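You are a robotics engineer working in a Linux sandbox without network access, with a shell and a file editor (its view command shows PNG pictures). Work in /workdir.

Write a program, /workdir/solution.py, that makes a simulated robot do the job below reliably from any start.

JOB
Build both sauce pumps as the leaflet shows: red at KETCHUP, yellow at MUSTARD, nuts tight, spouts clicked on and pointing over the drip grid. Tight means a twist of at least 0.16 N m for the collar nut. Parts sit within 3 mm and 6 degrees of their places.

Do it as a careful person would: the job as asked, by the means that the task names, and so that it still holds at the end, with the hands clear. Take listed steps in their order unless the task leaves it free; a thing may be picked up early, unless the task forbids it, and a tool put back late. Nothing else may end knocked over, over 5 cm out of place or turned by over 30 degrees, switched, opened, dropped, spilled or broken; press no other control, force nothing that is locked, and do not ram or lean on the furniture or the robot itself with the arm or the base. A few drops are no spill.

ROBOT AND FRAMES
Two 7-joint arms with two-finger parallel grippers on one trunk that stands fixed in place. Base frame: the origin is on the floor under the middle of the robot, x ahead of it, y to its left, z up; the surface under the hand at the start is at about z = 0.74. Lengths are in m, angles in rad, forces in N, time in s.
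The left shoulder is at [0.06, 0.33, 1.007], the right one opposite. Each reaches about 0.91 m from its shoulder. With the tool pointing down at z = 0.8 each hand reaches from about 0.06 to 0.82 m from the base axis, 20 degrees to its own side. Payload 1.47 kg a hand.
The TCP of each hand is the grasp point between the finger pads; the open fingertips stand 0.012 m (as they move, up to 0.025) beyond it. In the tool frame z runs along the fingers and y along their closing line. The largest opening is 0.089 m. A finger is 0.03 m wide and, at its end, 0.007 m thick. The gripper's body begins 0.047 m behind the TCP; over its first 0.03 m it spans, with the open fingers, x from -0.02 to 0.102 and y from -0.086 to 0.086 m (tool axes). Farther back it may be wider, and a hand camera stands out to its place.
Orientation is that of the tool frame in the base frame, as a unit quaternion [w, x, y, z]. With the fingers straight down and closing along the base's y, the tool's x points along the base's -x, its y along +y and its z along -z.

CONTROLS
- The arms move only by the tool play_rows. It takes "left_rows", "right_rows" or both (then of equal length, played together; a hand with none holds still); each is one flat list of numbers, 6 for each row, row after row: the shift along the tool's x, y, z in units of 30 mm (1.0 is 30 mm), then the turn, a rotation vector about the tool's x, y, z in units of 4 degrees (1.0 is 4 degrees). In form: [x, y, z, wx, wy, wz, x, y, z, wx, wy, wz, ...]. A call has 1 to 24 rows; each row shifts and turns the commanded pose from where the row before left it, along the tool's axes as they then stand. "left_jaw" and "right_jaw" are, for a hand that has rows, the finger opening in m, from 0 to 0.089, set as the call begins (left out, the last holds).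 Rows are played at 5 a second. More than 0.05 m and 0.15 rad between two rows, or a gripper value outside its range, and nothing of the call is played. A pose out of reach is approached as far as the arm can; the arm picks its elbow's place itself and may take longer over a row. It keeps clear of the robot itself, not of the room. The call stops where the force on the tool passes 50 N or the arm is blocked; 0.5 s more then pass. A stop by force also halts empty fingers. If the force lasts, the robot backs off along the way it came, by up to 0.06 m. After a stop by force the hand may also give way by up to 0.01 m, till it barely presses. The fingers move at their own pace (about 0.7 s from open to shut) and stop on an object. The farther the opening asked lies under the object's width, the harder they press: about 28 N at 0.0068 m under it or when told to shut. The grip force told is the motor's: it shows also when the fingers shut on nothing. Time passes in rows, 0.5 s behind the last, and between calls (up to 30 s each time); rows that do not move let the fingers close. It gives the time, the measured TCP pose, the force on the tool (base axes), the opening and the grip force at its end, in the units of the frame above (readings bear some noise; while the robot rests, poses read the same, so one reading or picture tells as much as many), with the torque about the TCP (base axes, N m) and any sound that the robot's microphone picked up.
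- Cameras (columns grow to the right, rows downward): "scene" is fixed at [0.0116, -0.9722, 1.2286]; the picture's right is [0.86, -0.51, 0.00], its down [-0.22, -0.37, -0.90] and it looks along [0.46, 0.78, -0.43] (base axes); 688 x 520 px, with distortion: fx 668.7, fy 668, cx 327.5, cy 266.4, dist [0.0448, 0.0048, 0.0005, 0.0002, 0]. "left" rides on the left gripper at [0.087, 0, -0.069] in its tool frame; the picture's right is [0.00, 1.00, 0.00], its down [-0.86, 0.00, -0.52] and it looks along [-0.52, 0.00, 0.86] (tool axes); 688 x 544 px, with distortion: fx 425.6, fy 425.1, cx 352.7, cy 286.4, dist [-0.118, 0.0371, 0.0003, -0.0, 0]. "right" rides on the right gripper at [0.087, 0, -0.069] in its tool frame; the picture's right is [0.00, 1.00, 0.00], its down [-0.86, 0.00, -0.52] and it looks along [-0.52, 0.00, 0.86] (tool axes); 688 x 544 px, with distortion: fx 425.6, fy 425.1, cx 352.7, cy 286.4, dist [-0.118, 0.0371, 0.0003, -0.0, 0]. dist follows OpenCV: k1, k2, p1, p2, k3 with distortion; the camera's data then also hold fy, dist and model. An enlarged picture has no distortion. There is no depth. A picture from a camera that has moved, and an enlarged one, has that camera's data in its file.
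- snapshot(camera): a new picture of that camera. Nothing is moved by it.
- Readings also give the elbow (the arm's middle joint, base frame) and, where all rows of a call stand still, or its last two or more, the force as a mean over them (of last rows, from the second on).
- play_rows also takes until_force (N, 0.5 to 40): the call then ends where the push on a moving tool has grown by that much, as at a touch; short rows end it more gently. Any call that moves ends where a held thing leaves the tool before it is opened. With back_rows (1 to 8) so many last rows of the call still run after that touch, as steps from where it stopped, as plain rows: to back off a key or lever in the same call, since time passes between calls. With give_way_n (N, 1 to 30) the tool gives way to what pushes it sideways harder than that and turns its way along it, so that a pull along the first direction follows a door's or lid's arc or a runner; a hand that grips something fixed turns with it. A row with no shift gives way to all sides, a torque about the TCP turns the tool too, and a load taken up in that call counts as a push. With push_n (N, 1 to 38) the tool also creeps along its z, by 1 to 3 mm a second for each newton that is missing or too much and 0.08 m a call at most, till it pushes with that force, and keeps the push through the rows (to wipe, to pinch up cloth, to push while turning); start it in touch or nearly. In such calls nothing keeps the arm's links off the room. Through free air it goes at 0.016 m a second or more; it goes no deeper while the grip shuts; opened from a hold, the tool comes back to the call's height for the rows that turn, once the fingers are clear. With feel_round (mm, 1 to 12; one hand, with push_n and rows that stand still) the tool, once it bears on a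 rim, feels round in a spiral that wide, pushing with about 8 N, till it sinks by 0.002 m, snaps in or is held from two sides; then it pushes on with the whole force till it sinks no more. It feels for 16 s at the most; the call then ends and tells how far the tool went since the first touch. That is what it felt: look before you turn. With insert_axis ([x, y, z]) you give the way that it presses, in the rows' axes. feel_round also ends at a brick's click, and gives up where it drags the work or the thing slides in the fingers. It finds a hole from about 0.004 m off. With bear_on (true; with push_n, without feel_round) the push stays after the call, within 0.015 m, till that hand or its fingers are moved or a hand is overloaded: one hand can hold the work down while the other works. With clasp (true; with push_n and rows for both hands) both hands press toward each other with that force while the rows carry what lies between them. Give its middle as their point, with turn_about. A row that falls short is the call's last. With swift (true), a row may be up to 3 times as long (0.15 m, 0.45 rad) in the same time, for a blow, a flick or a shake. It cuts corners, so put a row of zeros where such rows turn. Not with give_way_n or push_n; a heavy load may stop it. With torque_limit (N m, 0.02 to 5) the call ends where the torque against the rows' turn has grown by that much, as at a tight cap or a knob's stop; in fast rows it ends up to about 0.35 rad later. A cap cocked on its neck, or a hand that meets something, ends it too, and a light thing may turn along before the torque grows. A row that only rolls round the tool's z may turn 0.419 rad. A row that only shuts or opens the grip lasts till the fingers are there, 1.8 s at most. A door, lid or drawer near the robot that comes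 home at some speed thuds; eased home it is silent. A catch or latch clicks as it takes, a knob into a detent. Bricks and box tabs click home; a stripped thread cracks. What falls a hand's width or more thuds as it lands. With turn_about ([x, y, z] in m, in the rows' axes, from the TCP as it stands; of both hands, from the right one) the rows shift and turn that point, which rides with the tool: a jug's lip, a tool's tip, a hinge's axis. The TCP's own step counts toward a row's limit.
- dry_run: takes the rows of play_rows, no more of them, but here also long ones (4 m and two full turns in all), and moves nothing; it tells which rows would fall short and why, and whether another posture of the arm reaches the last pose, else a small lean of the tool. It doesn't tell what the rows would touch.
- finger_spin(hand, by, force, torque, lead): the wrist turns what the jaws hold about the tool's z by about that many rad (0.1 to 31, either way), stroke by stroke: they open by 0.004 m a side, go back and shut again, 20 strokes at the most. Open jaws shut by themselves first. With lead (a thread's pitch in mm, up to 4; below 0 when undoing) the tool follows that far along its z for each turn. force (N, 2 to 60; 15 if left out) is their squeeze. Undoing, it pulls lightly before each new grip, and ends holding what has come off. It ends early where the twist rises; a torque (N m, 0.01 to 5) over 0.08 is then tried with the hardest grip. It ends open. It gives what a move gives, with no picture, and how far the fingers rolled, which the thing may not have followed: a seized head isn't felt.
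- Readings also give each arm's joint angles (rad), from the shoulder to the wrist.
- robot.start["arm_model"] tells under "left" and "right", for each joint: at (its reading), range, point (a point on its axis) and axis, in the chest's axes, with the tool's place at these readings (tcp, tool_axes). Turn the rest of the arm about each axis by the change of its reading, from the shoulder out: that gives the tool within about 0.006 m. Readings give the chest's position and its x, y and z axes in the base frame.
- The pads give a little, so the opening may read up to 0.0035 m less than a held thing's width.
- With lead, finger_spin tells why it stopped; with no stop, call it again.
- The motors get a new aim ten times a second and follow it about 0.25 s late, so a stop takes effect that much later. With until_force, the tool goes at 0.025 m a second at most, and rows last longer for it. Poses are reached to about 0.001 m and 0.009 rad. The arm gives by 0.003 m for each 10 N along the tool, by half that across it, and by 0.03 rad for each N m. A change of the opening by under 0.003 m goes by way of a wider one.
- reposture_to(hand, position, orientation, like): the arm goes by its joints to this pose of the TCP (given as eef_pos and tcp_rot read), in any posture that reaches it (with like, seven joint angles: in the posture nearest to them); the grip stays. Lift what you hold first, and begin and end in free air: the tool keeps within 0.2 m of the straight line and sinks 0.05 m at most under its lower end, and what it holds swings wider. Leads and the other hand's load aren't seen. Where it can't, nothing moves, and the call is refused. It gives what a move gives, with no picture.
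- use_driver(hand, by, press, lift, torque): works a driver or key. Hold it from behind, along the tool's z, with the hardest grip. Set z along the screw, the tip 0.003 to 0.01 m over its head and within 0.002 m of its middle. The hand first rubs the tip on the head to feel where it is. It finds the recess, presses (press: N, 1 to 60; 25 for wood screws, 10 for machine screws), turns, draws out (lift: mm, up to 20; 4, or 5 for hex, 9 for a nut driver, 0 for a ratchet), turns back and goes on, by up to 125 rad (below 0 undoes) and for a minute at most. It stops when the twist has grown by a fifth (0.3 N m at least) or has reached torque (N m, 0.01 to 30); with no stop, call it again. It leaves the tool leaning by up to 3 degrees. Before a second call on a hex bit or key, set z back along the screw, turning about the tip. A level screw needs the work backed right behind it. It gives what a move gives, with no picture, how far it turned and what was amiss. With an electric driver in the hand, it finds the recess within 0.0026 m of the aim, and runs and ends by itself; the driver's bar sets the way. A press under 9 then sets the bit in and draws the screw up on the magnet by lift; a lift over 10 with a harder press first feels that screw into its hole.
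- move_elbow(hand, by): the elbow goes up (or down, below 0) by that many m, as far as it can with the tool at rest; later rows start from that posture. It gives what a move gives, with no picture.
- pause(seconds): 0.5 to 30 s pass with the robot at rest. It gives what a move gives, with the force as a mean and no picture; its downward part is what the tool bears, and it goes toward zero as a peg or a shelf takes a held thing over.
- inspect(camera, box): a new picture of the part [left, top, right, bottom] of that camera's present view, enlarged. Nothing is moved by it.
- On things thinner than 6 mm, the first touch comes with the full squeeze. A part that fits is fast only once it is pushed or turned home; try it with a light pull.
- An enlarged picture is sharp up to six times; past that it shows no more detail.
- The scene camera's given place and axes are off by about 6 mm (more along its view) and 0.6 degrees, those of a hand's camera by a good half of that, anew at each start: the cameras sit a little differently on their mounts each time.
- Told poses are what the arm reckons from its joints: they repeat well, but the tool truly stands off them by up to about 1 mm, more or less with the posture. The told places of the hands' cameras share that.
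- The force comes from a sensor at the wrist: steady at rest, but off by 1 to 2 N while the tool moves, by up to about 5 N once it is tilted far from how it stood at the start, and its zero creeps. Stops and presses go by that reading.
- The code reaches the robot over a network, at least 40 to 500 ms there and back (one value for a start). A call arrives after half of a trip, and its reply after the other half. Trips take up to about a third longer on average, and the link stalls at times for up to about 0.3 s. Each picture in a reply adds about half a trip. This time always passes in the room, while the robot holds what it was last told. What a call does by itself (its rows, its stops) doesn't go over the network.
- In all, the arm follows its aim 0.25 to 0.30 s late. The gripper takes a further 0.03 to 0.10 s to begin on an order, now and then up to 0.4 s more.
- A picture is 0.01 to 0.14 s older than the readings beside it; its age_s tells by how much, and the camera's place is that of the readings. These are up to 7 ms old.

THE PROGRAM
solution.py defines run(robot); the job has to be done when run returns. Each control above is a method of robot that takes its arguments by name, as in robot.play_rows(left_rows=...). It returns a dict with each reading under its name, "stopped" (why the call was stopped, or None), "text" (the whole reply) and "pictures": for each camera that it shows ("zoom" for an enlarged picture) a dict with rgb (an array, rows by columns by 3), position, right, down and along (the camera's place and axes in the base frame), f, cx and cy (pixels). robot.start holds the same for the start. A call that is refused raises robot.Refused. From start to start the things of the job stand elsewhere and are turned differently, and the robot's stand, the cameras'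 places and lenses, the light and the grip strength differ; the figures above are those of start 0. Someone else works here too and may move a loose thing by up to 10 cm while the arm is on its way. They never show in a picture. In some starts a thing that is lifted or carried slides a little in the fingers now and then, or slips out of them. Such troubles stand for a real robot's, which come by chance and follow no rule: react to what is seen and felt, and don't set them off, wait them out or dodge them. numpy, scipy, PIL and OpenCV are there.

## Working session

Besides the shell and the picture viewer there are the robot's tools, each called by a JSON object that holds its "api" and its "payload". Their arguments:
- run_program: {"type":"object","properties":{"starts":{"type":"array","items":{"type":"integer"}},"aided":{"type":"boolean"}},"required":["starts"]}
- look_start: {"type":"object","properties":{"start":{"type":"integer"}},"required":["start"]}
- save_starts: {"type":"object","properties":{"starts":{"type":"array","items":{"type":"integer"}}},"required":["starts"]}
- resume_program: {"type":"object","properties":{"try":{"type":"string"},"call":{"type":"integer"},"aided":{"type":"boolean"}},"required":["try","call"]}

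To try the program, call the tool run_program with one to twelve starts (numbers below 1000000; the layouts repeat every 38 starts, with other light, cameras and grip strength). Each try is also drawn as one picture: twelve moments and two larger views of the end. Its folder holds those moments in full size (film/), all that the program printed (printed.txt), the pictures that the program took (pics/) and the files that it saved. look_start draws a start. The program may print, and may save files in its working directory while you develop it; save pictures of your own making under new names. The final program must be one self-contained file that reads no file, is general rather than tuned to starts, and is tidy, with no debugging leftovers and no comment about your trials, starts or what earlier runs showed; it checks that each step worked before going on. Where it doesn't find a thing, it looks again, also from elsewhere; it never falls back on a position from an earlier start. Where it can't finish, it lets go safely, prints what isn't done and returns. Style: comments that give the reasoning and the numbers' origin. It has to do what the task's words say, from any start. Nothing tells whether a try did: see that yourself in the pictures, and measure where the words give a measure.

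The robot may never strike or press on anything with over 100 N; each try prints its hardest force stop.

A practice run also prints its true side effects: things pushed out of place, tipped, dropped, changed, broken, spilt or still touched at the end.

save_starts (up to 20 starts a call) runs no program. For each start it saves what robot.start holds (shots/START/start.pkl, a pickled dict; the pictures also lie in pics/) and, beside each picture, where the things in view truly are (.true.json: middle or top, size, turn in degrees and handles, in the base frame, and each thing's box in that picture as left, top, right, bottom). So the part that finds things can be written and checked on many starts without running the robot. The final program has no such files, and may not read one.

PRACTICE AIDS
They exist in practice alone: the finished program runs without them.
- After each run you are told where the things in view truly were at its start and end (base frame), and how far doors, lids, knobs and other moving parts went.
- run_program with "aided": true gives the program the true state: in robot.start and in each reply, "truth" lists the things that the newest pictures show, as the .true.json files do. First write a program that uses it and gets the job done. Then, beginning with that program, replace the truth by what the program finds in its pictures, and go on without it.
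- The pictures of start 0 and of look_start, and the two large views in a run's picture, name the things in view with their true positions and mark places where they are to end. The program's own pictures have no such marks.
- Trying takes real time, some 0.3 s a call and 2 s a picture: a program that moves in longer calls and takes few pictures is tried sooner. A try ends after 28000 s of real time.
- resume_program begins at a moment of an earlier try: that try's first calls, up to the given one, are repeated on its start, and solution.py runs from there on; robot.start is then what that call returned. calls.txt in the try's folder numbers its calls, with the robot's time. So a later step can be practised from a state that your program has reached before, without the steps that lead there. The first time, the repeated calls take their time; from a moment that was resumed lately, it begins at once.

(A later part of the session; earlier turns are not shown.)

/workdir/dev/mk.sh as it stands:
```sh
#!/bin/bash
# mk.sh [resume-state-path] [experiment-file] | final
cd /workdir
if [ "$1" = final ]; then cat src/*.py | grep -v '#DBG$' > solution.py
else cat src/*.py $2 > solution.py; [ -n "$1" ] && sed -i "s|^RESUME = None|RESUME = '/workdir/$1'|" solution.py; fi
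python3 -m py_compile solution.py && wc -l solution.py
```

```bash
cd /workdir; cat src/h_work.py
```

```text
# ---------------------------------------------------------------- getting about and looking

class Worker:
    """Moves the hands over the bench, and keeps what is known of the bench up to date."""

    def __init__(self, robot):
        self.hands = [Hand(robot, 'right'), Hand(robot, 'left')]
        self.bench = Bench()
        self.planner = Planner(self.bench, self.hands)
        self.close_planner = Planner(self.bench, self.hands, 0.0)  # the last resort; the force guard makes it safe
        self.parked = []
        self.first_views = []
        self.misses = []  # where the fingers did not find what the pictures showed

    def park(self, hand):
        """High up at its own side, out of the other arm's way."""
        if hand not in self.parked:
            side = np.sign(hand.shoulder[1])
            self.travel(hand, Pose([0.27, 0.58 * side, 1.13], aim(0.9 * side)))
            self.parked.append(hand)

    def go(self, hand, goal, jaw=None):
        """To a pose in free air, once the other hand is out of the way."""
        for other in self.hands:
            if other is not hand:
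                self.park(other)
        self.parked = [other for other in self.parked if other is not hand]
        self.travel(hand, goal, jaw)

    def travel(self, hand, goal, jaw=None):
        """Straight if the way is short and clear; else over everything by the joints, and down.
        A part is carried in short legs, each no higher than it has to be."""
        room, way = self.planner.room(hand, max(hand.width, jaw or 0)), between(hand.target, goal, 0.015)
        short = apart(hand.pose.p, goal.p) < 0.15 and abs(hand.roll(goal) - hand.roll(hand.pose)) < 0.7
        if not short or min(map(room, way)) < min(room(hand.pose), room(goal), 0.015) - 0.002:
            last = hand.posture(hand.drawn_in(goal))
            if hand.thing and last is not None:
                for joints in np.linspace(hand.joints, last, 2 + int(apart(hand.pose.p, goal.p) / 0.15))[1:-1]:
                    self.hop(hand, hand.forward(joints)[0].at_height(hand.target.p[2]), room)
            self.hop(hand, goal, room)
        if np.linalg.norm(hand.target.p - goal.p) > 1e-4 or short or jaw:
            hand.move(goal, jaw)

    def hop(self, hand, goal, room):
        """Up to the lowest height from which the swing to over the goal is clear, and across.
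        The joints don't keep quite in step, so a wide swing may sag, by 0.05 m at the most."""
        shares = np.linspace(0, 1, 25)
        for z in np.arange(min(hand.pose.p[2], goal.p[2]), 1.3, 0.015):
            start, end = (hand.drawn_in(p.at_height(max(z, p.p[2]))) for p in (hand.target, goal))
            first, last = hand.posture(start, hand.joints), hand.posture(end)
            if last is None:
                continue
            first = hand.joints if first is None else first
            sags = min(0.02 * np.abs(last - first)[:6].max(), 0.05) * np.sqrt(np.abs(np.sin(np.pi * shares)))
            if all(room(hand.forward(first + share * (last - first))[0].shifted(-sag * UP)) > 0.028 for share, sag in zip(shares, sags)):
                if start.p[2] > hand.pose.p[2] + 0.002:
                    hand.move(start)
                return hand.swing(end)
        raise Setback(f'the {hand.side} hand finds no clear way')

    def overlook(self, hand, eye, tilt=CAMERA_TILT, points=None):
        """A picture from about there, in a list that is empty if the camera can't get there."""
        room = self.planner.room(hand, hand.width)
        for z in np.arange(eye[2], 1.3, 0.04):
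            for lean in (tilt, 0.35, 0.15):  # near the shoulder the wrist needs the room
                R = aim(hand.bearing(eye), lean)
                pose = hand.drawn_in(Pose(np.r_[eye[:2], z] - R @ CAMERA, R)).shifted(-0.001 * level(hand.bearing(eye)))
                if hand.reaches(pose) and room(pose) > 0.028:
                    self.go(hand, pose)
                    return [hand.look(points)]
        return []

    def survey(self, hand, height=0.45, rows=3):
        """Overlapping pictures of the hand's half of the table.  From 0.45 m the fingers
        clear everything, the leaflet included, and every spot shows in two or more."""
        ys = (-0.62, -0.14) if hand.side == 'right' else (0.5, 0.06)
        xs, views = np.linspace(0.36, 0.76, rows), []
        if hand.width < 0.08:
            self.go(hand, hand.target, 0.089)  # open fingers hide the least
        for column, y in enumerate(np.linspace(*ys, rows)):
            for x in xs[::-1] if column % 2 else xs:
                views += self.overlook(hand, np.array([x, y, TABLE + height]))
        return views

    def look_round(self, place, half=None):
        """Pictures of a place from four sides, enlarged to half on either side of it if given.
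        An arm gets its camera round a place up to 0.72 m from its shoulder."""
        hand = min(self.hands, key=lambda h: max(apart(h.shoulder, place), 0.6) + 0.03 * (h in self.parked))
        ahead, short, views = level(hand.bearing(place)), max(apart(hand.shoulder, place) - 0.72, 0), []
        points = half and place + lattice([-half, half], [-half, half], [0])
        for along, across in ((1, 1), (1, -1), (-1, -1), (-1, 1)):
            beyond = 0.075 * along - short
            eye = place + beyond * ahead + 0.085 * across * np.cross(UP, ahead) + 0.26 * UP
            views += self.overlook(hand, eye, 0.4 - np.arctan(beyond / 0.26), points)  # the place shows above the fingers
        return views

    def calibrate(self, hand, views):
        """Look down on the nearest jar from four sides, by rolling the wrist."""
        for jar in sorted(sight_jars(views), key=lambda pose: apart(pose.p, hand.shoulder))[:2]:
            bearing, top, near = hand.bearing(jar.p), jar.p + SHAPES['jar'].height * UP, []
            for tilt in np.arange(0, 0.7, 0.05):
                lean = turn(tilt * np.cross(level(bearing), UP))
                poses = [Pose(top + 0.1 * lean @ UP, lean @ aim(bearing + k * np.pi / 4)) for k in (-3, -1, 1, 3)]
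                if hand.stretch(poses[0]) < REACH - 0.008:
                    break
            above = poses[0].shifted(0.12 * UP - 0.06 * level(bearing))
            self.go(hand, above)
            for pose in poses:
                hand.move(pose)
                near.append(hand.look())
            hand.move(Pose(above.p, hand.pose.R))
            around = np.concatenate([view.colours(jar @ SHAPES['jar'].visible(circle(58, 0), view.eye - jar.p)[:, :3])
                                     for view in near])
            jar = jar.at_height(TRAY_FLOOR if is_colour('teal', around).sum() > is_colour('pale', around).sum() else TABLE)
            far = [view for view in views if len(view.colours(top[None])) and apart(view.eye, top) < 0.3]
            mount, quality = calibrate(near, far, jar)
            log('calibrated', hand.side, jar, (mount * 1e3).round(2), round(quality, 2))  #DBG
            if quality > 0.8:
                hand.mount = mount
                for view in views:
                    view.remount(mount)
                return True
        return False

    def take_stock(self):
        """Survey the table with both hands, calibrate their cameras and find all things."""
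        views = []
        for hand in self.hands:
            for _ in range(3):
                own = self.survey(hand)
                self.bench.things = list(filter(None, [find_leaflet(views + own)]))
                if self.calibrate(hand, own):
                    break
            else:
                raise Setback(f'the {hand.side} camera could not be calibrated on a jar')
            views += own
        self.bench.things = list(filter(None, [find_leaflet(views)]))
        self.recognise(views, LARGE)
        self.recognise(views, WANTED, CLEAR)
        self.find(views)
        self.first_views = views

    def recognise(self, views, kinds, least=0.45, extra=0):
        """Add the missing things of these kinds that the views show upright, and give them."""
        eyes, added = np.array([view.eye for view in views]), []
        corners = eyes.min(0) - 0.2, eyes.max(0) + 0.2
        coarse, fine = Plan(views, *corners, 0.0024), Plan(views, *corners, 0.0012)
        for kind in kinds:
            count = WANTED.get(kind, 2) - len(self.bench.all(kind))
            if count > 0:
                added += self.bench.detect(coarse if kind in LARGE else fine, kind, count + extra, least)
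        for thing in added: log('found', thing, thing.pose, versus(thing))  #DBG
        return added

    def review(self, views):
        """Follow what has been nudged, and forget the parts that no longer stand where they did."""
        for thing in [t for t in self.bench.all('tray', *FALLEN) if not t.pump]:
            if not thing.fallen and (pose := self.bench.refit(views, thing)):
                thing.pose = pose
            else:
                self.bench.things.remove(thing)
        self.recognise(views, ['tray'])
        if not any(self.bench.refit(views, stand) for stand in self.bench.all('stand')):
            known, self.bench.things = self.bench.things, self.bench.all('leaflet')
            found, self.bench.things = self.recognise(views, ['stand']), known
            if not self.bench.all('stand'):
                self.bench.things += found
            elif found:
                self.shift_stand(found[0].pose)

    @property
    def stand(self):
        return self.bench.all('stand')[0]

    def shift_stand(self, pose):
        """The stand stands loose, and all that is built goes where it goes."""
        change = pose @ self.stand.pose.inverse()
        for thing in [self.stand] + [t for t in self.bench.things if t.pump]:
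            thing.pose = change @ thing.pose

    def examine(self, kind, places):
        """Look closely for a part at these places; add the best find, and tell whether there is one.
        Parts earn merits of 0.35 to 0.8, the large ones more; look-alikes seldom over 0.4."""
        searcher, best = Searcher(self.bench, kind), (0.43 if kind in ('grid', 'jar', 'lid') else 0.28, None)
        for place in places:
            views = self.look_round(place, SHAPES[kind].reach + 0.03)
            for view in views: SHOTS[[s['call'] for s in SHOTS].index(view.number)].update(what='examine', kind=kind, place=place, truth=list(TRUTH))  #DBG
            note(); checkpoint(self)  #DBG
            merit, thing = searcher.identify(views, place)
            log(f'  examined {kind} c{CALLS[0]} {merit:.2f}', *((thing, thing.pose, f'{thing.pose.R[2, 2]:.2f}', versus(thing)) if thing else ()))  #DBG
            if thing:
                merit -= 0.1 * sum(apart(thing.middle, miss) < 0.02 for miss in self.misses)
                best = max(best, (merit, thing), key=lambda found: found[0])
            if best[0] > 0.5:
                break
        self.bench.things += filter(None, best[1:])
        return best[1] is not None

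    def find(self, views):
        """Examine the places where the views may show a missing part."""
        for kind in FALLEN if views else ():
            while kind in self.bench.missing():
                standing = self.recognise(views, [kind], extra=2)
                self.bench.things = [t for t in self.bench.things if t not in standing]
                if not self.examine(kind, chain((t.middle for t in standing), Searcher(self.bench, kind).suspects(views))):
                    break

    def search(self, near=None):
        """Look for what is missing: for news since the first survey, then round where it was
        last and round the stand, then everywhere from lower down."""
        views = sum((self.survey(hand) for hand in sorted(self.hands, key=self.parked.count)), [])
        for view in views:
            view.earlier = next((old for old in self.first_views if np.linalg.norm(old.eye - view.eye) < 0.004), None)
        log('SEARCH', [v.number for v in views], sum(v.earlier is not None for v in views)); checkpoint(self)  #DBG
        self.review(views)
        self.find(views)
        for place in [t.middle for t in self.bench.all('stand')] + ([] if near is None else [np.r_[near[:2], TABLE + 0.03]]):
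            if self.bench.missing():
                self.find(self.look_round(place))
        for hand in self.hands:
            if self.bench.missing():
                self.find(self.survey(hand, 0.3, 4))

    def vantage(self, hand, R, focus, shape, pose):
        """A pose, with the axes R if it can be, from which most of a shape shows, from near by."""
        room, options = self.planner.room(hand, hand.width), []
        screens = finger_solids(hand.width)
        if hand.thing:
            screens += [Solid(hand.hold @ s.pose, s.half + 0.002, s.is_round) for s in hand.thing.shape.solids]
        whole = sum(map(len, shape.edges)) or 80
        for handicap, axes in ((0.0, R), (0.25, aim(hand.bearing(focus), 0.4))):
            for ahead, aside, distance in lattice([0.0, 0.02, 0.045], [0, -0.03, 0.03], [0.07, 0.1, 0.13, 0.17, 0.22]):
                tool = Pose(focus - axes @ [ahead, aside, distance], axes)
                if hand.reaches(tool) and room(tool) > 0.015:
                    lens = hand.lens_at(tool)
                    points = shape.outline(pose, lens.eye)[:, :3]
                    pixels = lens.project(points)
                    shown = ((pixels > 15) & (pixels < np.array(lens.rgb.shape[1::-1]) - 15)).all(1)
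                    for screen in screens:
                        shown &= ~screen.hides(tool.inverse() @ points, CAMERA)
                    options.append((shown.sum() / whole - 1.5 * distance - 5 * abs(aside) - handicap, tool))
        if not options:
            raise Setback(f'the {hand.side} hand has no room to look')
        return max(options, key=lambda option: option[0])[1]

    def measure(self, hand, thing, R, focus=None, leeway=None):
        """Look at a thing from close by and update its pose.  Tells whether it was there."""
        focus = thing.pose @ (thing.shape.height * UP) if focus is None else focus
        shape = self.bench.as_seen(thing, focus)
        self.go(hand, self.vantage(hand, R, focus, shape, thing.pose))
        outline = shape.outline(thing.pose, hand.lens_at(hand.pose).eye)[:, :3]
        view = hand.look((outline[:, None] + lattice([-0.01, 0.01], [-0.01, 0.01], [0])).reshape(-1, 3))
        if hand.thing:
            view.cover(hand.thing.shape.solids, hand.pose @ hand.hold, 0.004)
        pose = thing.pose
        # Round parts are searched finely throughout: their rims lie close enough to be mixed up.
        for half, step in ((0.0075, 0.0015), (0.0016, 0.0004)) if thing.kind in PERIOD else ((0.0075, 0.0003),):
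            yaws = spread(half / 0.08, step / 0.08) if thing.kind in PERIOD else [0.0]
            shifts = lattice(spread(half, step), spread(half, step), [0])
            pose = scan([view], shape, [pose.turned(yaw * UP, focus) for yaw in yaws], shifts, step)
        leeway = leeway or [0.01, 0.01, 0, 0, 0, 0.1 * (thing.kind in PERIOD)]
        pose, (share,) = fit([view], shape, right_slat([view], pose) if thing.kind == 'grid' else pose, leeway, Pose(focus))
        colour = colour_of([view], shape, pose, 0.3)
        log(f'  measure {thing} c{view.number} share {share:.2f} {colour}', pose, 'moved', ((pose.p - thing.pose.p) * 1e3).round(1), versus(thing, pose)); note(kind=thing.kind, pose=pose, before=thing.pose, what='measure', share=share)  #DBG
        if LENIENT and (off := truth_off(thing, thing.pose)) is not None and np.linalg.norm(off[:2]) < 0.008 and abs(off[2]) < 0.003 and (share < 0.45 or not colour or np.linalg.norm(truth_off(thing, pose)[:2]) > 0.0028):  #DBG
            log('  LENIENT', off * 1e3); thing.pose = thing.pose.shifted(off * [1, 1, 0] + [-0.0004, 0.0008, 0]); return True  #DBG
        if share < 0.45 or not colour or thing.colour not in (None, colour):
            return False
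        thing.pose = pose
        return True

    def look_at_held(self, hand):
        before = hand.pose @ hand.hold
        return hand.look(np.concatenate([before @ solid.corners(0.008) for solid in hand.thing.shape.solids]))

    def memorise(self, hand):
        """Note how the part looks in the fingers while its pose is still known.  The ball's
        mirror images and the spring's like coils would mislead, and their seats forgive a slide."""
        if hand.thing.kind not in ('ball', 'spring'):
            view, shape, known = self.look_at_held(hand), hand.thing.shape, hand.pose @ hand.hold
            pose, share = fit_held(view, shape, known, hand.pads())
            log(f'  ref {hand.thing} c{view.number} share {share:.2f}'); note(kind=hand.thing.kind, pose=pose, before=known, what='ref', share=share)  #DBG
            if share > 0.4:
                hand.likeness = Likeness(view, shape, pose, known)

    def gauge(self, hand):
        """Follow a slide in the fingers, and tell of it.  Under 1.5 mm the grip is the surer."""
        if hand.likeness and len(hand.likeness.rows) > 20:
            view, before, corners = self.look_at_held(hand), hand.pose @ hand.hold, hand.thing.shape.corners
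            pose, share = hand.likeness.locate(view, before, hand.pads(), hand.jolted)
            log(f'  held {hand.thing} c{view.number} share {share:.2f} foot', ((pose.p - before.p) * 1e3).round(1), 'turn', np.degrees(rotvec(pose.R @ before.R.T)).round(1), 'fit', versus(hand.thing, pose), 'dead', versus(hand.thing, before)); note(kind=hand.thing.kind, pose=pose, before=before, what='gauge', share=share)  #DBG
            if share > 0.45 and np.abs(pose @ corners - before @ corners).max() > 0.0015:
                hand.hold = hand.pose.inverse() @ pose
                return True
        return False
```

```bash
cd /workdir; sed -n 1,260p src/i_job.py
```

```text
# ---------------------------------------------------------------- the job

# The leaflet's steps in their order.  on: what the part is centred on.  Then the height of its
# foot over the table where it can first touch, where the fingers let go, and where it rests.
# Ball and spring are let go at the cylinder's mouth, which is narrower than a finger.
Step = namedtuple('Step', 'on entry release rest')
STEPS = {
    'grid': Step('stand', 66, 8, 8),
    'jar': Step('stand', 66, 8, 8),
    'lid': Step('jar', 108, 101, 101),
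    'cylinder': Step('lid', 123, 31, 31),
    'ball': Step('cylinder', 143, 143.5, 35),
    'spring': Step('cylinder', 143, 110.5, 36.5),
    'plunger': Step('cylinder', 143, 92, 92),
    'nut': Step('plunger', 192, 143.5, 135),
    'ring': Step('plunger', 192, 148.5, 148.5),
    'spout': Step('plunger', 192, 180, 180),
}
NUT_HOME = TABLE + 0.1295  # the nut's foot once it is screwed down
NUT_PITCH = 0.002
PATIENCE = 7               # setbacks at one step before it is given up; an impasse counts as three
TIGHT = 0.18               # N m; the task's 0.16 and the wrist sensor's noise


class Pump:
    def __init__(self, colour, x):
        self.colour, self.x = colour, x  # its well's place along the stand
        self.parts = {}


class Job(Worker):
    def __init__(self, robot):
        super().__init__(robot)
        self.pumps, self.last_seen = [], None

    def read_labels(self):
        """KETCHUP is printed on red and MUSTARD on yellow, on the wall in front of each well."""
        stand, views, votes = self.stand.pose, self.first_views, 0
        for look_again in (False, True):
            if look_again:
                front = stand @ [0, -0.2, 0.35]
                views = self.overlook(min(self.hands, key=lambda h: apart(h.shoulder, front)), front)
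            for side in (-1, 1):
                label = stand @ (lattice(side * WELL_X + spread(36, 4), [-31], [37, 46, 55]) * MM)
                for view in self.bench.views_of(views, label.mean(0) - 0.004 * stand.R[:, 1]):
                    rgb = view.colours(label)
                    votes += side * (is_colour('red', rgb).sum() - is_colour('yellow', rgb).sum())
            log('labels', votes)  #DBG
            if abs(votes) > 30:
                self.pumps = [Pump('red', np.sign(votes) * WELL_X), Pump('yellow', -np.sign(votes) * WELL_X)]
                return
        raise Setback('the labels on the stand could not be read')

    def seat(self, kind, pump, height):
        """A part's pose at that height over its seat: on what it goes into, as last measured."""
        stand, base = self.stand.pose, pump.parts.get(STEPS[kind].on)
        point = stand @ (np.array([0, RECESS_Y, 0] if kind == 'grid' else [pump.x, WELL_Y, 0]) * MM)
        R = stand.R @ turn(-np.pi / 2 * UP) if kind == 'spout' else stand.R
        return Pose(base.pose @ (base.shape.height * UP) if base else point, R).at_height(TABLE + height * MM)

    def goal(self, kind, pump):
        step = STEPS[kind]
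        return Place(self.seat(kind, pump, step.release), (step.entry - step.release + 14) * MM)

    def loose(self, kind, colour=None):
        return [t for t in self.bench.all(kind) if not t.pump and not t.fallen and t.colour in (None, colour or t.colour)]

    # Taking and setting down.

    def take(self, hand, thing, tool, before, width, opening):
        """Go from the pose before onto the part, shut the fingers, and check that they hold it."""
        self.go(hand, before, opening)
        if hand.lower(tool) and np.linalg.norm(hand.pose.p - tool.p) > 0.0025:
            trouble = 'met something at'
        else:
            hand.set_jaw(0.0)
            if abs(hand.width - width) < 0.003:
                hand.thing, hand.hold, hand.held_width = thing, hand.pose.inverse() @ thing.pose, hand.width
                # The fingers centre the part along their closing line; along the pads it stays put.
                hand.hold.p[1] = (tool.inverse() @ thing.pose).p[1]
                hand.likeness, hand.jolted = None, False
                return self.bench.things.remove(thing)
            hand.set_jaw(opening)
            trouble = 'did not close on'
        hand.move(before)
        if thing.fallen or any(apart(thing.middle, miss) < 0.005 for miss in self.misses):
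            self.forget(thing)
        self.misses.append(thing.middle)
        raise Setback(f'the fingers {trouble} the {thing}')

    def pick(self, thing, route):
        hand, grip, spin = route.hand, GRIPS[thing.kind], spun(route.first_spin)
        if not self.measure(hand, thing, (thing.pose @ spin @ route.grasp).R):
            self.forget(thing)
            raise Setback(f'the {thing} is not where it was seen')
        tool = thing.pose @ spin @ route.grasp
        above = tool.shifted((thing.shape.height - grip.tips[0] * MM + 0.01) * UP)
        self.take(hand, thing, tool, above, grip.width * MM, route.opening)
        hand.hold = hand.hold @ spin
        self.memorise(hand)
        hand.move(hand.target.shifted(0.035 * UP))  # clear of the trays' rims and holders

    def let_go(self, hand, opening):
        thing, hand.thing = hand.thing, None
        thing.pose = hand.pose @ hand.hold
        self.bench.things.append(thing)
        hand.set_jaw(opening)
        hand.move(hand.target.shifted((thing.shape.height - GRIPS[thing.kind].tips[0] * MM + 0.012) * UP))

    def stand_up(self, thing, rescue):
        """Take a fallen part, turn it in the air, let it go at a free spot, and see how it stands."""
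        hand, tool = rescue.hand, thing.pose @ rescue.grasp
        self.take(hand, thing, tool, tool @ BACK_OFF, rescue.width, rescue.opening)
        hand.move(hand.target.shifted(0.035 * UP))
        tool = rescue.release @ hand.hold.inverse()
        self.go(hand, tool.shifted(0.015 * UP))
        hand.lower(tool.shifted(-0.004 * UP), 2.5, 0.02)
        log('  release', hand.pose @ hand.hold, versus(thing, hand.pose @ hand.hold))  #DBG
        hand.thing, self.last_seen = None, rescue.release.p
        hand.set_jaw(rescue.opening)
        hand.move(hand.target @ BACK_OFF)
        hand.move(hand.target.shifted((2 * thing.shape.reach) * UP))
        if self.examine(thing.kind, [rescue.release @ thing.shape.middle]):
            self.last_seen = None

    def forget(self, thing):
        self.bench.things.remove(thing)
        self.last_seen = thing.pose.p

    def set_down(self, hand, pose, opening):
        """Stand the held part at a free place."""
        thing = hand.thing
        self.go(hand, pose.shifted(0.035 * UP) @ hand.hold.inverse())
        self.gauge(hand)
        goal = pose @ hand.hold.inverse()
        hand.move(goal.shifted(0.02 * UP))
        hand.lower(goal.shifted(-0.0015 * UP), 3.0)
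        self.let_go(hand, opening)
        thing.pose = pose

    def foresee(self, kind):
        """A planner for the table as it will be once that step is done."""
        kinds = list(STEPS)[:list(STEPS).index(kind) + 1]
        built = [Thing(k, self.seat(k, pump, STEPS[k].rest)) for k in kinds for pump in self.pumps]
        return Planner(Bench([t for t in self.bench.things if t.kind not in kinds] + built), self.hands)

    def hemmed_in(self, steps):
        """A part to move now, because the growing pumps will make it, or one behind it, hard to reach."""
        for kind in steps:
            later = self.foresee(kind)
            for thing in self.loose(kind):
                then = later.route(thing, Place(thing.pose), None)
                if not then or then.cost > 2.5:
                    now = self.planner.route(thing, Place(thing.pose), None)
                    if now and (not then or now.cost < then.cost - 1):
                        return thing
                    if not then and (other := self.planner.blocker(thing)):
                        return other

    def relay(self, thing, pump):
        """Move a part to where a hand can take it in a way that suits its seat."""
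        pump = next((p for p in self.pumps if p.colour == thing.colour), pump)
        later = self.goal(thing.kind, pump), self.foresee(thing.kind)
        plan = self.planner.relay(thing, *later) or self.close_planner.relay(thing, *later)
        if not plan:
            self.forget(thing)
            raise Impasse(f'no hand can move the {thing}')
        _, spot, route = plan
        log(f'RELAY {thing}', thing.pose, '->', spot.pose, route.hand.side, route.grasp, round(plan[0], 2))  #DBG
        self.pick(thing, route)
        self.set_down(route.hand, spot.pose @ spun(route.last_spin), route.opening)

    # Building.

    def sight_seat(self, kind, pump, route):
        """Measure what the part goes into, with the hand turned as it will be for that."""
        seat = self.seat(kind, pump, STEPS[kind].entry) @ spun(route.last_spin)
        focus = seat.at_height(TABLE + 0.015).p if kind == 'grid' else seat.p
        return self.measure(route.hand, pump.parts.get(STEPS[kind].on, self.stand), (seat @ route.grasp).R, focus)

    def insert(self, pump, route, sighted):
        """Lower the held part onto its seat.  If it won't go in, measure both again."""
        hand, kind = route.hand, route.hand.thing.kind
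        for attempt in range(3 if hand.likeness else 1):  # a part that can't be gauged is better gripped anew
            if (attempt or not sighted) and not self.sight_seat(kind, pump, route):
                self.last_seen = self.stand.pose.p
                raise Setback(f'the {STEPS[kind].on} is not where it was seen')
            goal = self.goal(kind, pump)
            above = goal.pose.shifted(goal.rise * UP) @ spun(route.last_spin)
            self.go(hand, above @ hand.hold.inverse())
            if self.gauge(hand):
                hand.move(above @ hand.hold.inverse())
            log('  above', hand.pose @ hand.hold, versus(hand.thing, hand.pose @ hand.hold))  #DBG
            home, hand.clicked = (above @ hand.hold.inverse()).shifted(-goal.rise * UP), False
            if self.press_home(hand, hand.aimed(home)):
                for force in (10.0, 20.0) if kind == 'spout' else ():
                    if not hand.clicked:
                        hand.lower(hand.target.shifted(-0.01 * UP), force, 0.01)
                if hand.clicked or kind != 'spout':
                    return self.centre(hand, pump)
            hand.jolted = True
            hand.move(hand.target.at_height(home.p[2] + goal.rise))
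        raise Setback(f'the {hand.thing} does not go in')

    def press_home(self, hand, home):
        """Down to the pose.  A part that catches is lifted clear and tried where its seat is
        then likeliest; sliding would only drag the loose parts below along."""
        kind, goal = hand.thing.kind, home
        beyond = {'ball': 0.0, 'spring': 0.0, 'nut': 0.008, 'spout': 0.006}.get(kind, 0.0015)
        guard = 6.0 if kind in ('grid', 'jar', 'lid') else 3.0  # more would tip a tall part in the fingers
        play = 0.0014 if kind == 'cylinder' else 0.0009          # from how far off a part finds its way in
        sense = 1 if STEPS[kind].on == 'plunger' else -1        # a hole goes toward what it bears on, a peg away
        offsets = lattice(spread(0.0036, 0.0003), spread(0.0036, 0.0003), [0])
        odds, finds = np.exp(-(apart(offsets, 0) / 0.002) ** 2), np.exp(-(apart(offsets[:, None], offsets) / play) ** 4)
        hand.follow([], still=4)
        for attempt in range(12):
            idle = hand.force, hand.moment
            hand.lower(goal.shifted(-beyond * UP), guard, 0.016 if attempt else 0.032)
            left = hand.pose.p[2] - home.p[2]
            if left < 0.002:
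                log(f'  depth left {left * 1e3:.1f} after {attempt}', ((hand.pose.p - home.p) * 1e3)[:2].round(1))  #DBG
                return True
            if kind == 'cylinder' and 0.07 < left < 0.089:
                # It catches on a step inside the lid; 89.3 mm from home only its narrow nose is in there.
                log(f'  stir {left * 1e3:.1f}', ((hand.pose.p - home.p) * 1e3)[:2].round(1))  #DBG
                hand.stir(goal.shifted(0.0893 * UP))
                continue
            hand.follow([hand.target.shifted(-0.0015 * UP)], still=4)
            # The wrist tells to about 8 mm where the part bears, and so on which side the seat lies.
            side = sense * np.cross(UP, hand.torque_about((hand.pose @ hand.hold).p, *idle)) / max((hand.force - idle[0])[2], 3.0)
            log(f'  caught {left * 1e3:.1f}', ((hand.pose.p - home.p) * 1e3)[:2].round(1), (hand.force - idle[0]).round(1), (side * 1e3)[:2].round())  #DBG
            ways = offsets - (hand.pose.p - home.p) * [1, 1, 0]
            odds *= (1.1 - finds[apart(ways, 0).argmin()]) * np.exp(unit(ways) @ side / max(0.012, np.linalg.norm(side) / 1.5))
            goal = home.shifted(offsets[(finds @ odds).argmax()])
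            clear = hand.target.p[2] + 0.007
            hand.follow([hand.target.at_height(clear), goal.at_height(clear)], still=4)
        return False

    def centre(self, hand, pump):
        """Jar, lid and cylinder each have 1.5 mm of play; keep that from adding up."""
        off = (self.seat('jar', pump, 0).p - (hand.pose @ hand.hold).p) * [1, 1, 0]
        if hand.thing.kind not in ('grid', 'ball', 'spring') and np.linalg.norm(off) > 0.001:
            hand.lower(hand.target.shifted(off), 3.0, 0.005)

    def look_into(self, hand, pump):
        """What lies in a pump's cylinder, from above.  The bore's floor is under half as bright as
        its wall.  The ball covers its middle and the spring its rim, each about as bright as the wall."""
        mouth = self.seat('ball', pump, STEPS['ball'].entry)
        R = aim(hand.bearing(mouth.p), CAMERA_TILT)
        self.go(hand, Pose(mouth.p + 0.17 * UP - R @ CAMERA, R))
        view = hand.look(mouth.p + lattice([-0.02, 0.02], [-0.02, 0.02], [0]))
        depth, around = self.seat('ball', pump, STEPS['ball'].rest + 8).p, level(np.arange(90) * np.pi / 45)
        middle, rim, wall = (np.median(view.colours(depth + np.kron(np.linspace(*radii, 12)[:, None], around) * MM).mean(1))
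                             for radii in ((2.5, 5.5), (9.8, 10.8), (15.5, 17.5)))
        log(f'  bore c{view.number} middle {middle / wall:.2f} rim {rim / wall:.2f}'); note(kind='bore', pose=mouth, what='bore')  #DBG
        return [kind for kind, grey in (('ball', middle), ('spring', rim)) if grey > 0.67 * wall]

    def check_seat(self, hand, thing, pump):
```

```bash
cd /workdir; sed -n 261,500p src/i_job.py
```

```text
        """Whether a picture, from here or from another side, shows the part where it belongs."""
        seat = self.seat(thing.kind, pump, STEPS[thing.kind].rest)
        if thing.kind in ('ball', 'spring'):
            thing.pose = seat
            return thing.kind in self.look_into(hand, pump)
        for R in (hand.pose.R, aim(hand.bearing(seat.p) - np.copysign(1.0, -hand.roll(hand.pose)), 0.2)):
            thing.pose = seat
            seen = self.measure(hand, thing, R)
            log('  seat', seen, ((thing.pose.p - seat.p) * 1e3).round(1), 'well', ((thing.pose.p - self.seat('jar', pump, 0).p) * 1e3)[:2].round(1), round(np.degrees(wrap(thing.pose.yaw - seat.yaw)), 1))  #DBG
            if seen and apart(thing.pose.p, seat.p) < 0.005 and abs(wrap(thing.pose.yaw - seat.yaw)) < 0.07:
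                return True
        return False

    def choose(self, kind, pump):
        """The loose part that is the handiest for this pump, and its route if there is a direct one."""
        others = [p for p in self.pumps if p is not pump and kind not in p.parts and kind != 'grid']
        options = []
        for thing in self.loose(kind, pump.colour):
            route = self.planner.route(thing, Place(thing.pose), self.goal(kind, pump), GRIPS[kind].lean)
            cost = route.cost if route else 5.0
            for other in others if not thing.colour else ():  # mind what that leaves for the other pump
                rival = self.planner.route(thing, Place(thing.pose), self.goal(kind, other), GRIPS[kind].lean)
                cost -= rival.cost if rival else 5.0
            options.append((cost, thing, route))
        if not options:
            self.last_seen = self.stand.pose.p
            raise Impasse(f'no {kind} stands ready')
        return min(options, key=lambda option: option[0])[1:]

    def fit_part(self, kind, pump):
        for thing in [t for t in self.bench.all(*RIGHTING) if t.fallen and not t.pump]:
            if rescue := self.planner.rescue(thing):
                return self.stand_up(thing, rescue)
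            if other := self.planner.blocker(thing):
                return self.relay(other, pump)
            if rescue := self.close_planner.rescue(thing):
                return self.stand_up(thing, rescue)
        if kind in ('jar', 'cylinder', 'plunger') and not any(kind in p.parts for p in self.pumps):  # these add height
            while thing := self.hemmed_in(list(STEPS)[list(STEPS).index(kind) + 1:]):
                self.relay(thing, pump)
        thing, route = self.choose(kind, pump)
        if not route:
            reachable = self.planner.route(thing, Place(thing.pose), None)
            return self.relay(thing if reachable else self.planner.blocker(thing) or thing, pump)
        log(f'ROUTE {thing}', thing.pose, route.hand.side, route.grasp, f'cost {route.cost:.2f} opening {route.opening}')  #DBG
        hand, sighted = route.hand, self.sight_seat(kind, pump, route)
        try:
            self.pick(thing, route)
            self.insert(pump, route, sighted)
        except Slip:  # over its seat it may have dropped home, but a spout would not be clicked on
            if kind == 'spout' or apart((hand.pose @ hand.hold).p, self.goal(kind, pump).pose.p) > 0.03:
                raise
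        self.let_go(hand, route.opening)
        if not self.check_seat(hand, thing, pump):
            self.forget(thing)
            raise Setback(f'the {thing} is not on its seat')
        thing.pump, pump.parts[kind] = pump, thing

    # The collar nut.  The cylinder is not keyed to the lid and turns along unless it is pressed
    # down, and the nut slides in a grip from 20 N on.  So the fingertips turn it from on top.

    def strokes(self, nut):
        """A hand, and the longest clockwise run of poses in which its fingertips stand on the nut."""
        top = nut.pose @ (nut.shape.height * UP)
        for tilt in (0.0, 0.1, 0.2, 0.3, 0.45):
            for hand in sorted(self.hands, key=lambda h: apart(h.shoulder, top)):
                room, runs = self.planner.room(hand, 0.029, nut, nut.pose), [[]]
                for heading in hand.bearing(top) + np.arange(1.7, -1.7, -0.14):
                    R = aim(heading, tilt)
                    pose = Pose(top - R @ [-0.015 * (tilt > 0), 0, fingertip(0.029)], R)
                    if hand.reaches(pose.shifted(0.01 * UP)) and room(pose) > 0.005:
                        runs[-1].append(pose)
                    else:
                        runs.append([])
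                if max(map(len, runs)) > 10:
                    return hand, max(runs, key=len)
        raise Setback('no hand has room to turn the nut')

    def twist(self, hand, start, push, angles, legs=1):
        """One stroke under a push, through these angles so many times over.
        Gives the nut's height at its end, and the twists felt after the legs."""
        idle = hand.force, hand.moment
        if not hand.lower(start.shifted(-0.02 * UP), 3.0):
            raise Setback('the fingertips did not find the nut')
        touch, felt = hand.target, []
        for force in [*range(12, push, 12), push, push]:
            # A push bends the arm outward; give way by its 1.3 N/mm so as not to shove the stand.
            sideways_force = (hand.force - idle[0]) * [1, 1, 0]
            hand.follow([hand.target.shifted(np.clip(sideways_force / 1300, -0.004, 0.004))], still=2, push_n=force)
        tips = np.array([-0.015 * (start.R[2, 0] > 0.05), 0, fingertip(hand.width)])
        while len(felt) < legs and not hand.stopped:
            hand.follow([hand.target.turned(-a * UP, hand.target @ tips) for a in angles], still=0, push_n=push)
            felt.append(hand.torque_about(hand.pose @ tips, *idle)[2])
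        foot = (hand.pose @ tips)[2] - SHAPES['nut'].height
        log(f'  stroke foot {foot:.4f} twist', *np.round(felt, 2), push, 'STOPPED' * bool(hand.stopped))  #DBG
        if hand.stopped:  # the arm has backed off by itself, so the last reading tells nothing
            felt, end = felt[:-1], hand.pose
        else:  # the push has taken the command about 0.7 mm deeper for each newton; unbend the same way
            hand.target, end = hand.target.shifted(-0.0007 * push * UP), touch.turned(-legs * angles[-1] * UP, touch @ tips)
        hand.follow(between(hand.target, end, 0.01), still=0)
        hand.move(end.shifted(0.01 * UP))
        return foot, felt

    def tighten(self, pump):
        """Run the nut down its three turns lightly, then press and turn until it has taken the
        twist three times.  A leaning or far-stretched arm can't keep the hardest push."""
        nut = pump.parts['nut']
        hand, poses = self.strokes(nut)
        start, foot, angles = poses[0], nut.pose.p[2], 0.14 * np.arange(1, len(poses))
        log('NUT', hand.side, start, angles[-1])  #DBG
        self.go(hand, start.shifted(0.055 * UP), 0.029)  # over the plunger's rod
        hand.move(start.shifted(0.012 * UP))
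        turned, pressed, push = 0.0, 0, 33 if tilt_of(start) > 0.05 else 36
        for _ in range(24):
            hover = start.shifted((foot - nut.pose.p[2] + 0.008) * UP)
            for _ in range(2):  # coming off the nut may be told as losing it, which stops the move
                back = (hover.yaw - hand.target.yaw + 0.5) % (2 * np.pi) - 0.5
                hand.follow([hover.turned(-a * UP, nut.pose.p) for a in np.linspace(back, 0, int(abs(back) / 0.13) + 2)])
                if not hand.stopped:
                    break
            if foot > NUT_HOME + NUT_PITCH * (turned > 5 * np.pi):
                foot, _ = self.twist(hand, hover, 12, angles)
                turned += angles[-1]
                continue
            foot, felt = self.twist(hand, hover, push, 0.04 * np.arange(1, 9), 3 - pressed)
            push = push if len(felt) == 3 - pressed else max(push - 3, 30)
            pressed += sum(twist > TIGHT for twist in felt)
            if pressed == 3:
                break
        hand.move(hand.target.shifted(0.055 * UP))
        nut.pose = nut.pose.at_height(foot)
        if pressed < 3:
            raise Setback('the nut does not come tight')
        nut.pose = nut.pose.at_height(NUT_HOME)
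        pump.parts['tight nut'] = nut
        self.follow_stand(hand)
        self.measure(hand, nut, hand.pose.R)
        log('  off the well', ((nut.pose.p - self.seat('jar', pump, 0).p) * 1e3).round(1))  #DBG

    def follow_stand(self, hand):
        before, recess = self.stand.pose, self.seat('grid', self.pumps[0], 15).p
        if self.measure(hand, self.stand, aim(hand.bearing(recess), 0.4), recess):
            now, self.stand.pose = self.stand.pose, before
            self.shift_stand(now)

    # Going on after a setback.

    def empty_hands(self):
        for hand in self.hands:
            if hand.has_lost_hold():
                hand.thing, self.last_seen = None, hand.pose.p
                hand.move(hand.target.shifted(0.03 * UP))
            if hand.thing:
                opening = GRIPS[hand.thing.kind].openings[-1] * MM
                hand.thing.pose = hand.pose @ hand.hold
                for spot in self.planner.spots(hand.thing, hand.pose.p):
                    spin = self.planner.best_spin(hand, hand.thing, spot, hand.hold.inverse(), opening)[1]
                    if spin is not None:
                        self.set_down(hand, spot.pose @ spun(spin), opening)
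                        break

    def recover(self):
        self.empty_hands()
        if self.last_seen is not None:
            near, self.last_seen = self.last_seen, None
            self.search(near)

    def achieve(self, name, pump):
        """Repeat a step until the pump has that part.  A round may only clear the way."""
        log(f'STEP {name} {pump.colour} c{CALLS[0]} cpu {time.process_time():.0f} wall {time.time() - T0:.0f}'); checkpoint(self)  #DBG
        setbacks = 0
        for _ in range(15):
            if name in pump.parts or setbacks >= PATIENCE:
                break
            try:
                self.recover()
                if name in STEPS:
                    self.fit_part(name, pump)
                else:
                    self.tighten(pump)
            except Setback as setback:
                log('SETBACK', setback)  #DBG
                print(f'{name} of the {pump.colour} pump: {setback}')
                setbacks += 3 if isinstance(setback, Impasse) else 1
        if name not in pump.parts:
            raise Setback(f'gave up on the {name} of the {pump.colour} pump')

    def steps(self):
        """The leaflet's steps as (name, pump).  The pumps share the grid."""
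        for kind in STEPS:
            for pump in self.pumps[:1] if kind == 'grid' else self.pumps:
                yield from [(kind, pump)] + [('tight nut', pump)] * (kind == 'nut')

    def build(self):
        if not self.pumps:
            self.take_stock()
            if self.bench.missing():
                self.search()
            if not self.bench.all('stand'):
                raise Setback('the stand was not found')
            self.read_labels()
        for name, pump in self.steps():
            self.achieve(name, pump)


def checkpoint(job):  #DBG
    plain = lambda t: dict(kind=t.kind, p=t.pose.p, R=t.pose.R, colour=t.colour, pump=t.pump and t.pump.colour, solids=[(s.pose.p, s.pose.R, s.half, s.is_round) for s in t.shape.solids] if t.kind in ('tray', 'leaflet') else None)  #DBG
    pickle.dump(dict(calls=CALLS[0], things=[plain(t) for t in job.bench.things], pumps=[(p.colour, p.x, list(p.parts)) for p in job.pumps], mounts=[h.mount for h in job.hands], parked=[h.side for h in job.parked]), open(f'state{CALLS[0]}.pkl', 'wb'))  #DBG
def restore(job, S):  #DBG
    CALLS[0] = S['calls']; job.pumps = [Pump(c, x) for c, x, _ in S['pumps']]; job.parked = [h for h in job.hands if h.side in S['parked']]  #DBG
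    for h, m in zip(job.hands, S['mounts']): h.mount = m  #DBG
    for d in S['things']:  #DBG
        t = Thing(d['kind'], Pose(d['p'], d['R']), d['colour'], d['solids'] and Shape([Solid(Pose(p, R), h, r) for p, R, h, r in d['solids']], [])); job.bench.things.append(t)  #DBG
        if t.kind == 'tray': t.shape = tray(int(np.sign(t.shape.solids[8].pose.p[0])))  #DBG
        for p, (_, _, names) in zip(job.pumps, S['pumps']):  #DBG
            if d['pump'] == p.colour: t.pump = p; p.parts.update({n: t for n in names if n.split()[-1] == t.kind})  #DBG
RESUME = None  #DBG
def run(robot):
    if RESUME:  #DBG
        robot.start = pickle.load(open(RESUME.rsplit('/', 1)[0] + '/start.pkl', 'rb'))  #DBG
    pickle.dump(dict(robot.start), open('start.pkl', 'wb'))  #DBG
    job = Job(robot)
    if RESUME:  #DBG
        restore(job, pickle.load(open(RESUME, 'rb'))); r = job.hands[0].call('pause', seconds=0.5); job.hands[1].read(r)  #DBG
    try:
        job.build()
        print('Both pumps are built.')
    except Setback as setback:
        undone = [f'{name} ({pump.colour} pump)' for name, pump in job.steps() if name not in pump.parts]
        print(f'Stopped: {setback}.  Not done: {", ".join(undone) or "everything"}.')
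    except Exception: log(traceback.format_exc()); return  #DBG
    try:
        job.empty_hands()
        for hand in job.hands:
            job.park(hand)
    except Setback as setback:
        print(f'The hands are not put away: {setback}.')
    log('END', [list(p.parts) for p in job.pumps], f'cpu {time.process_time():.0f}')  #DBG
```

```bash
cd /workdir; cp -r src src_bak_0810; dev/mk.sh final; python3 -m pyflakes solution.py 2>/dev/null || python3 -m pylint --version 2>/dev/null; awk 'length>130{print FILENAME": "FNR": "length}' solution.py | wc -l; awk 'length>120' solution.py | wc -l; awk '{print length}' solution.py | sort -n | tail -3; dev/mk.sh
```

```text
2301 solution.py
6
35
134
137
137
2384 solution.py
```

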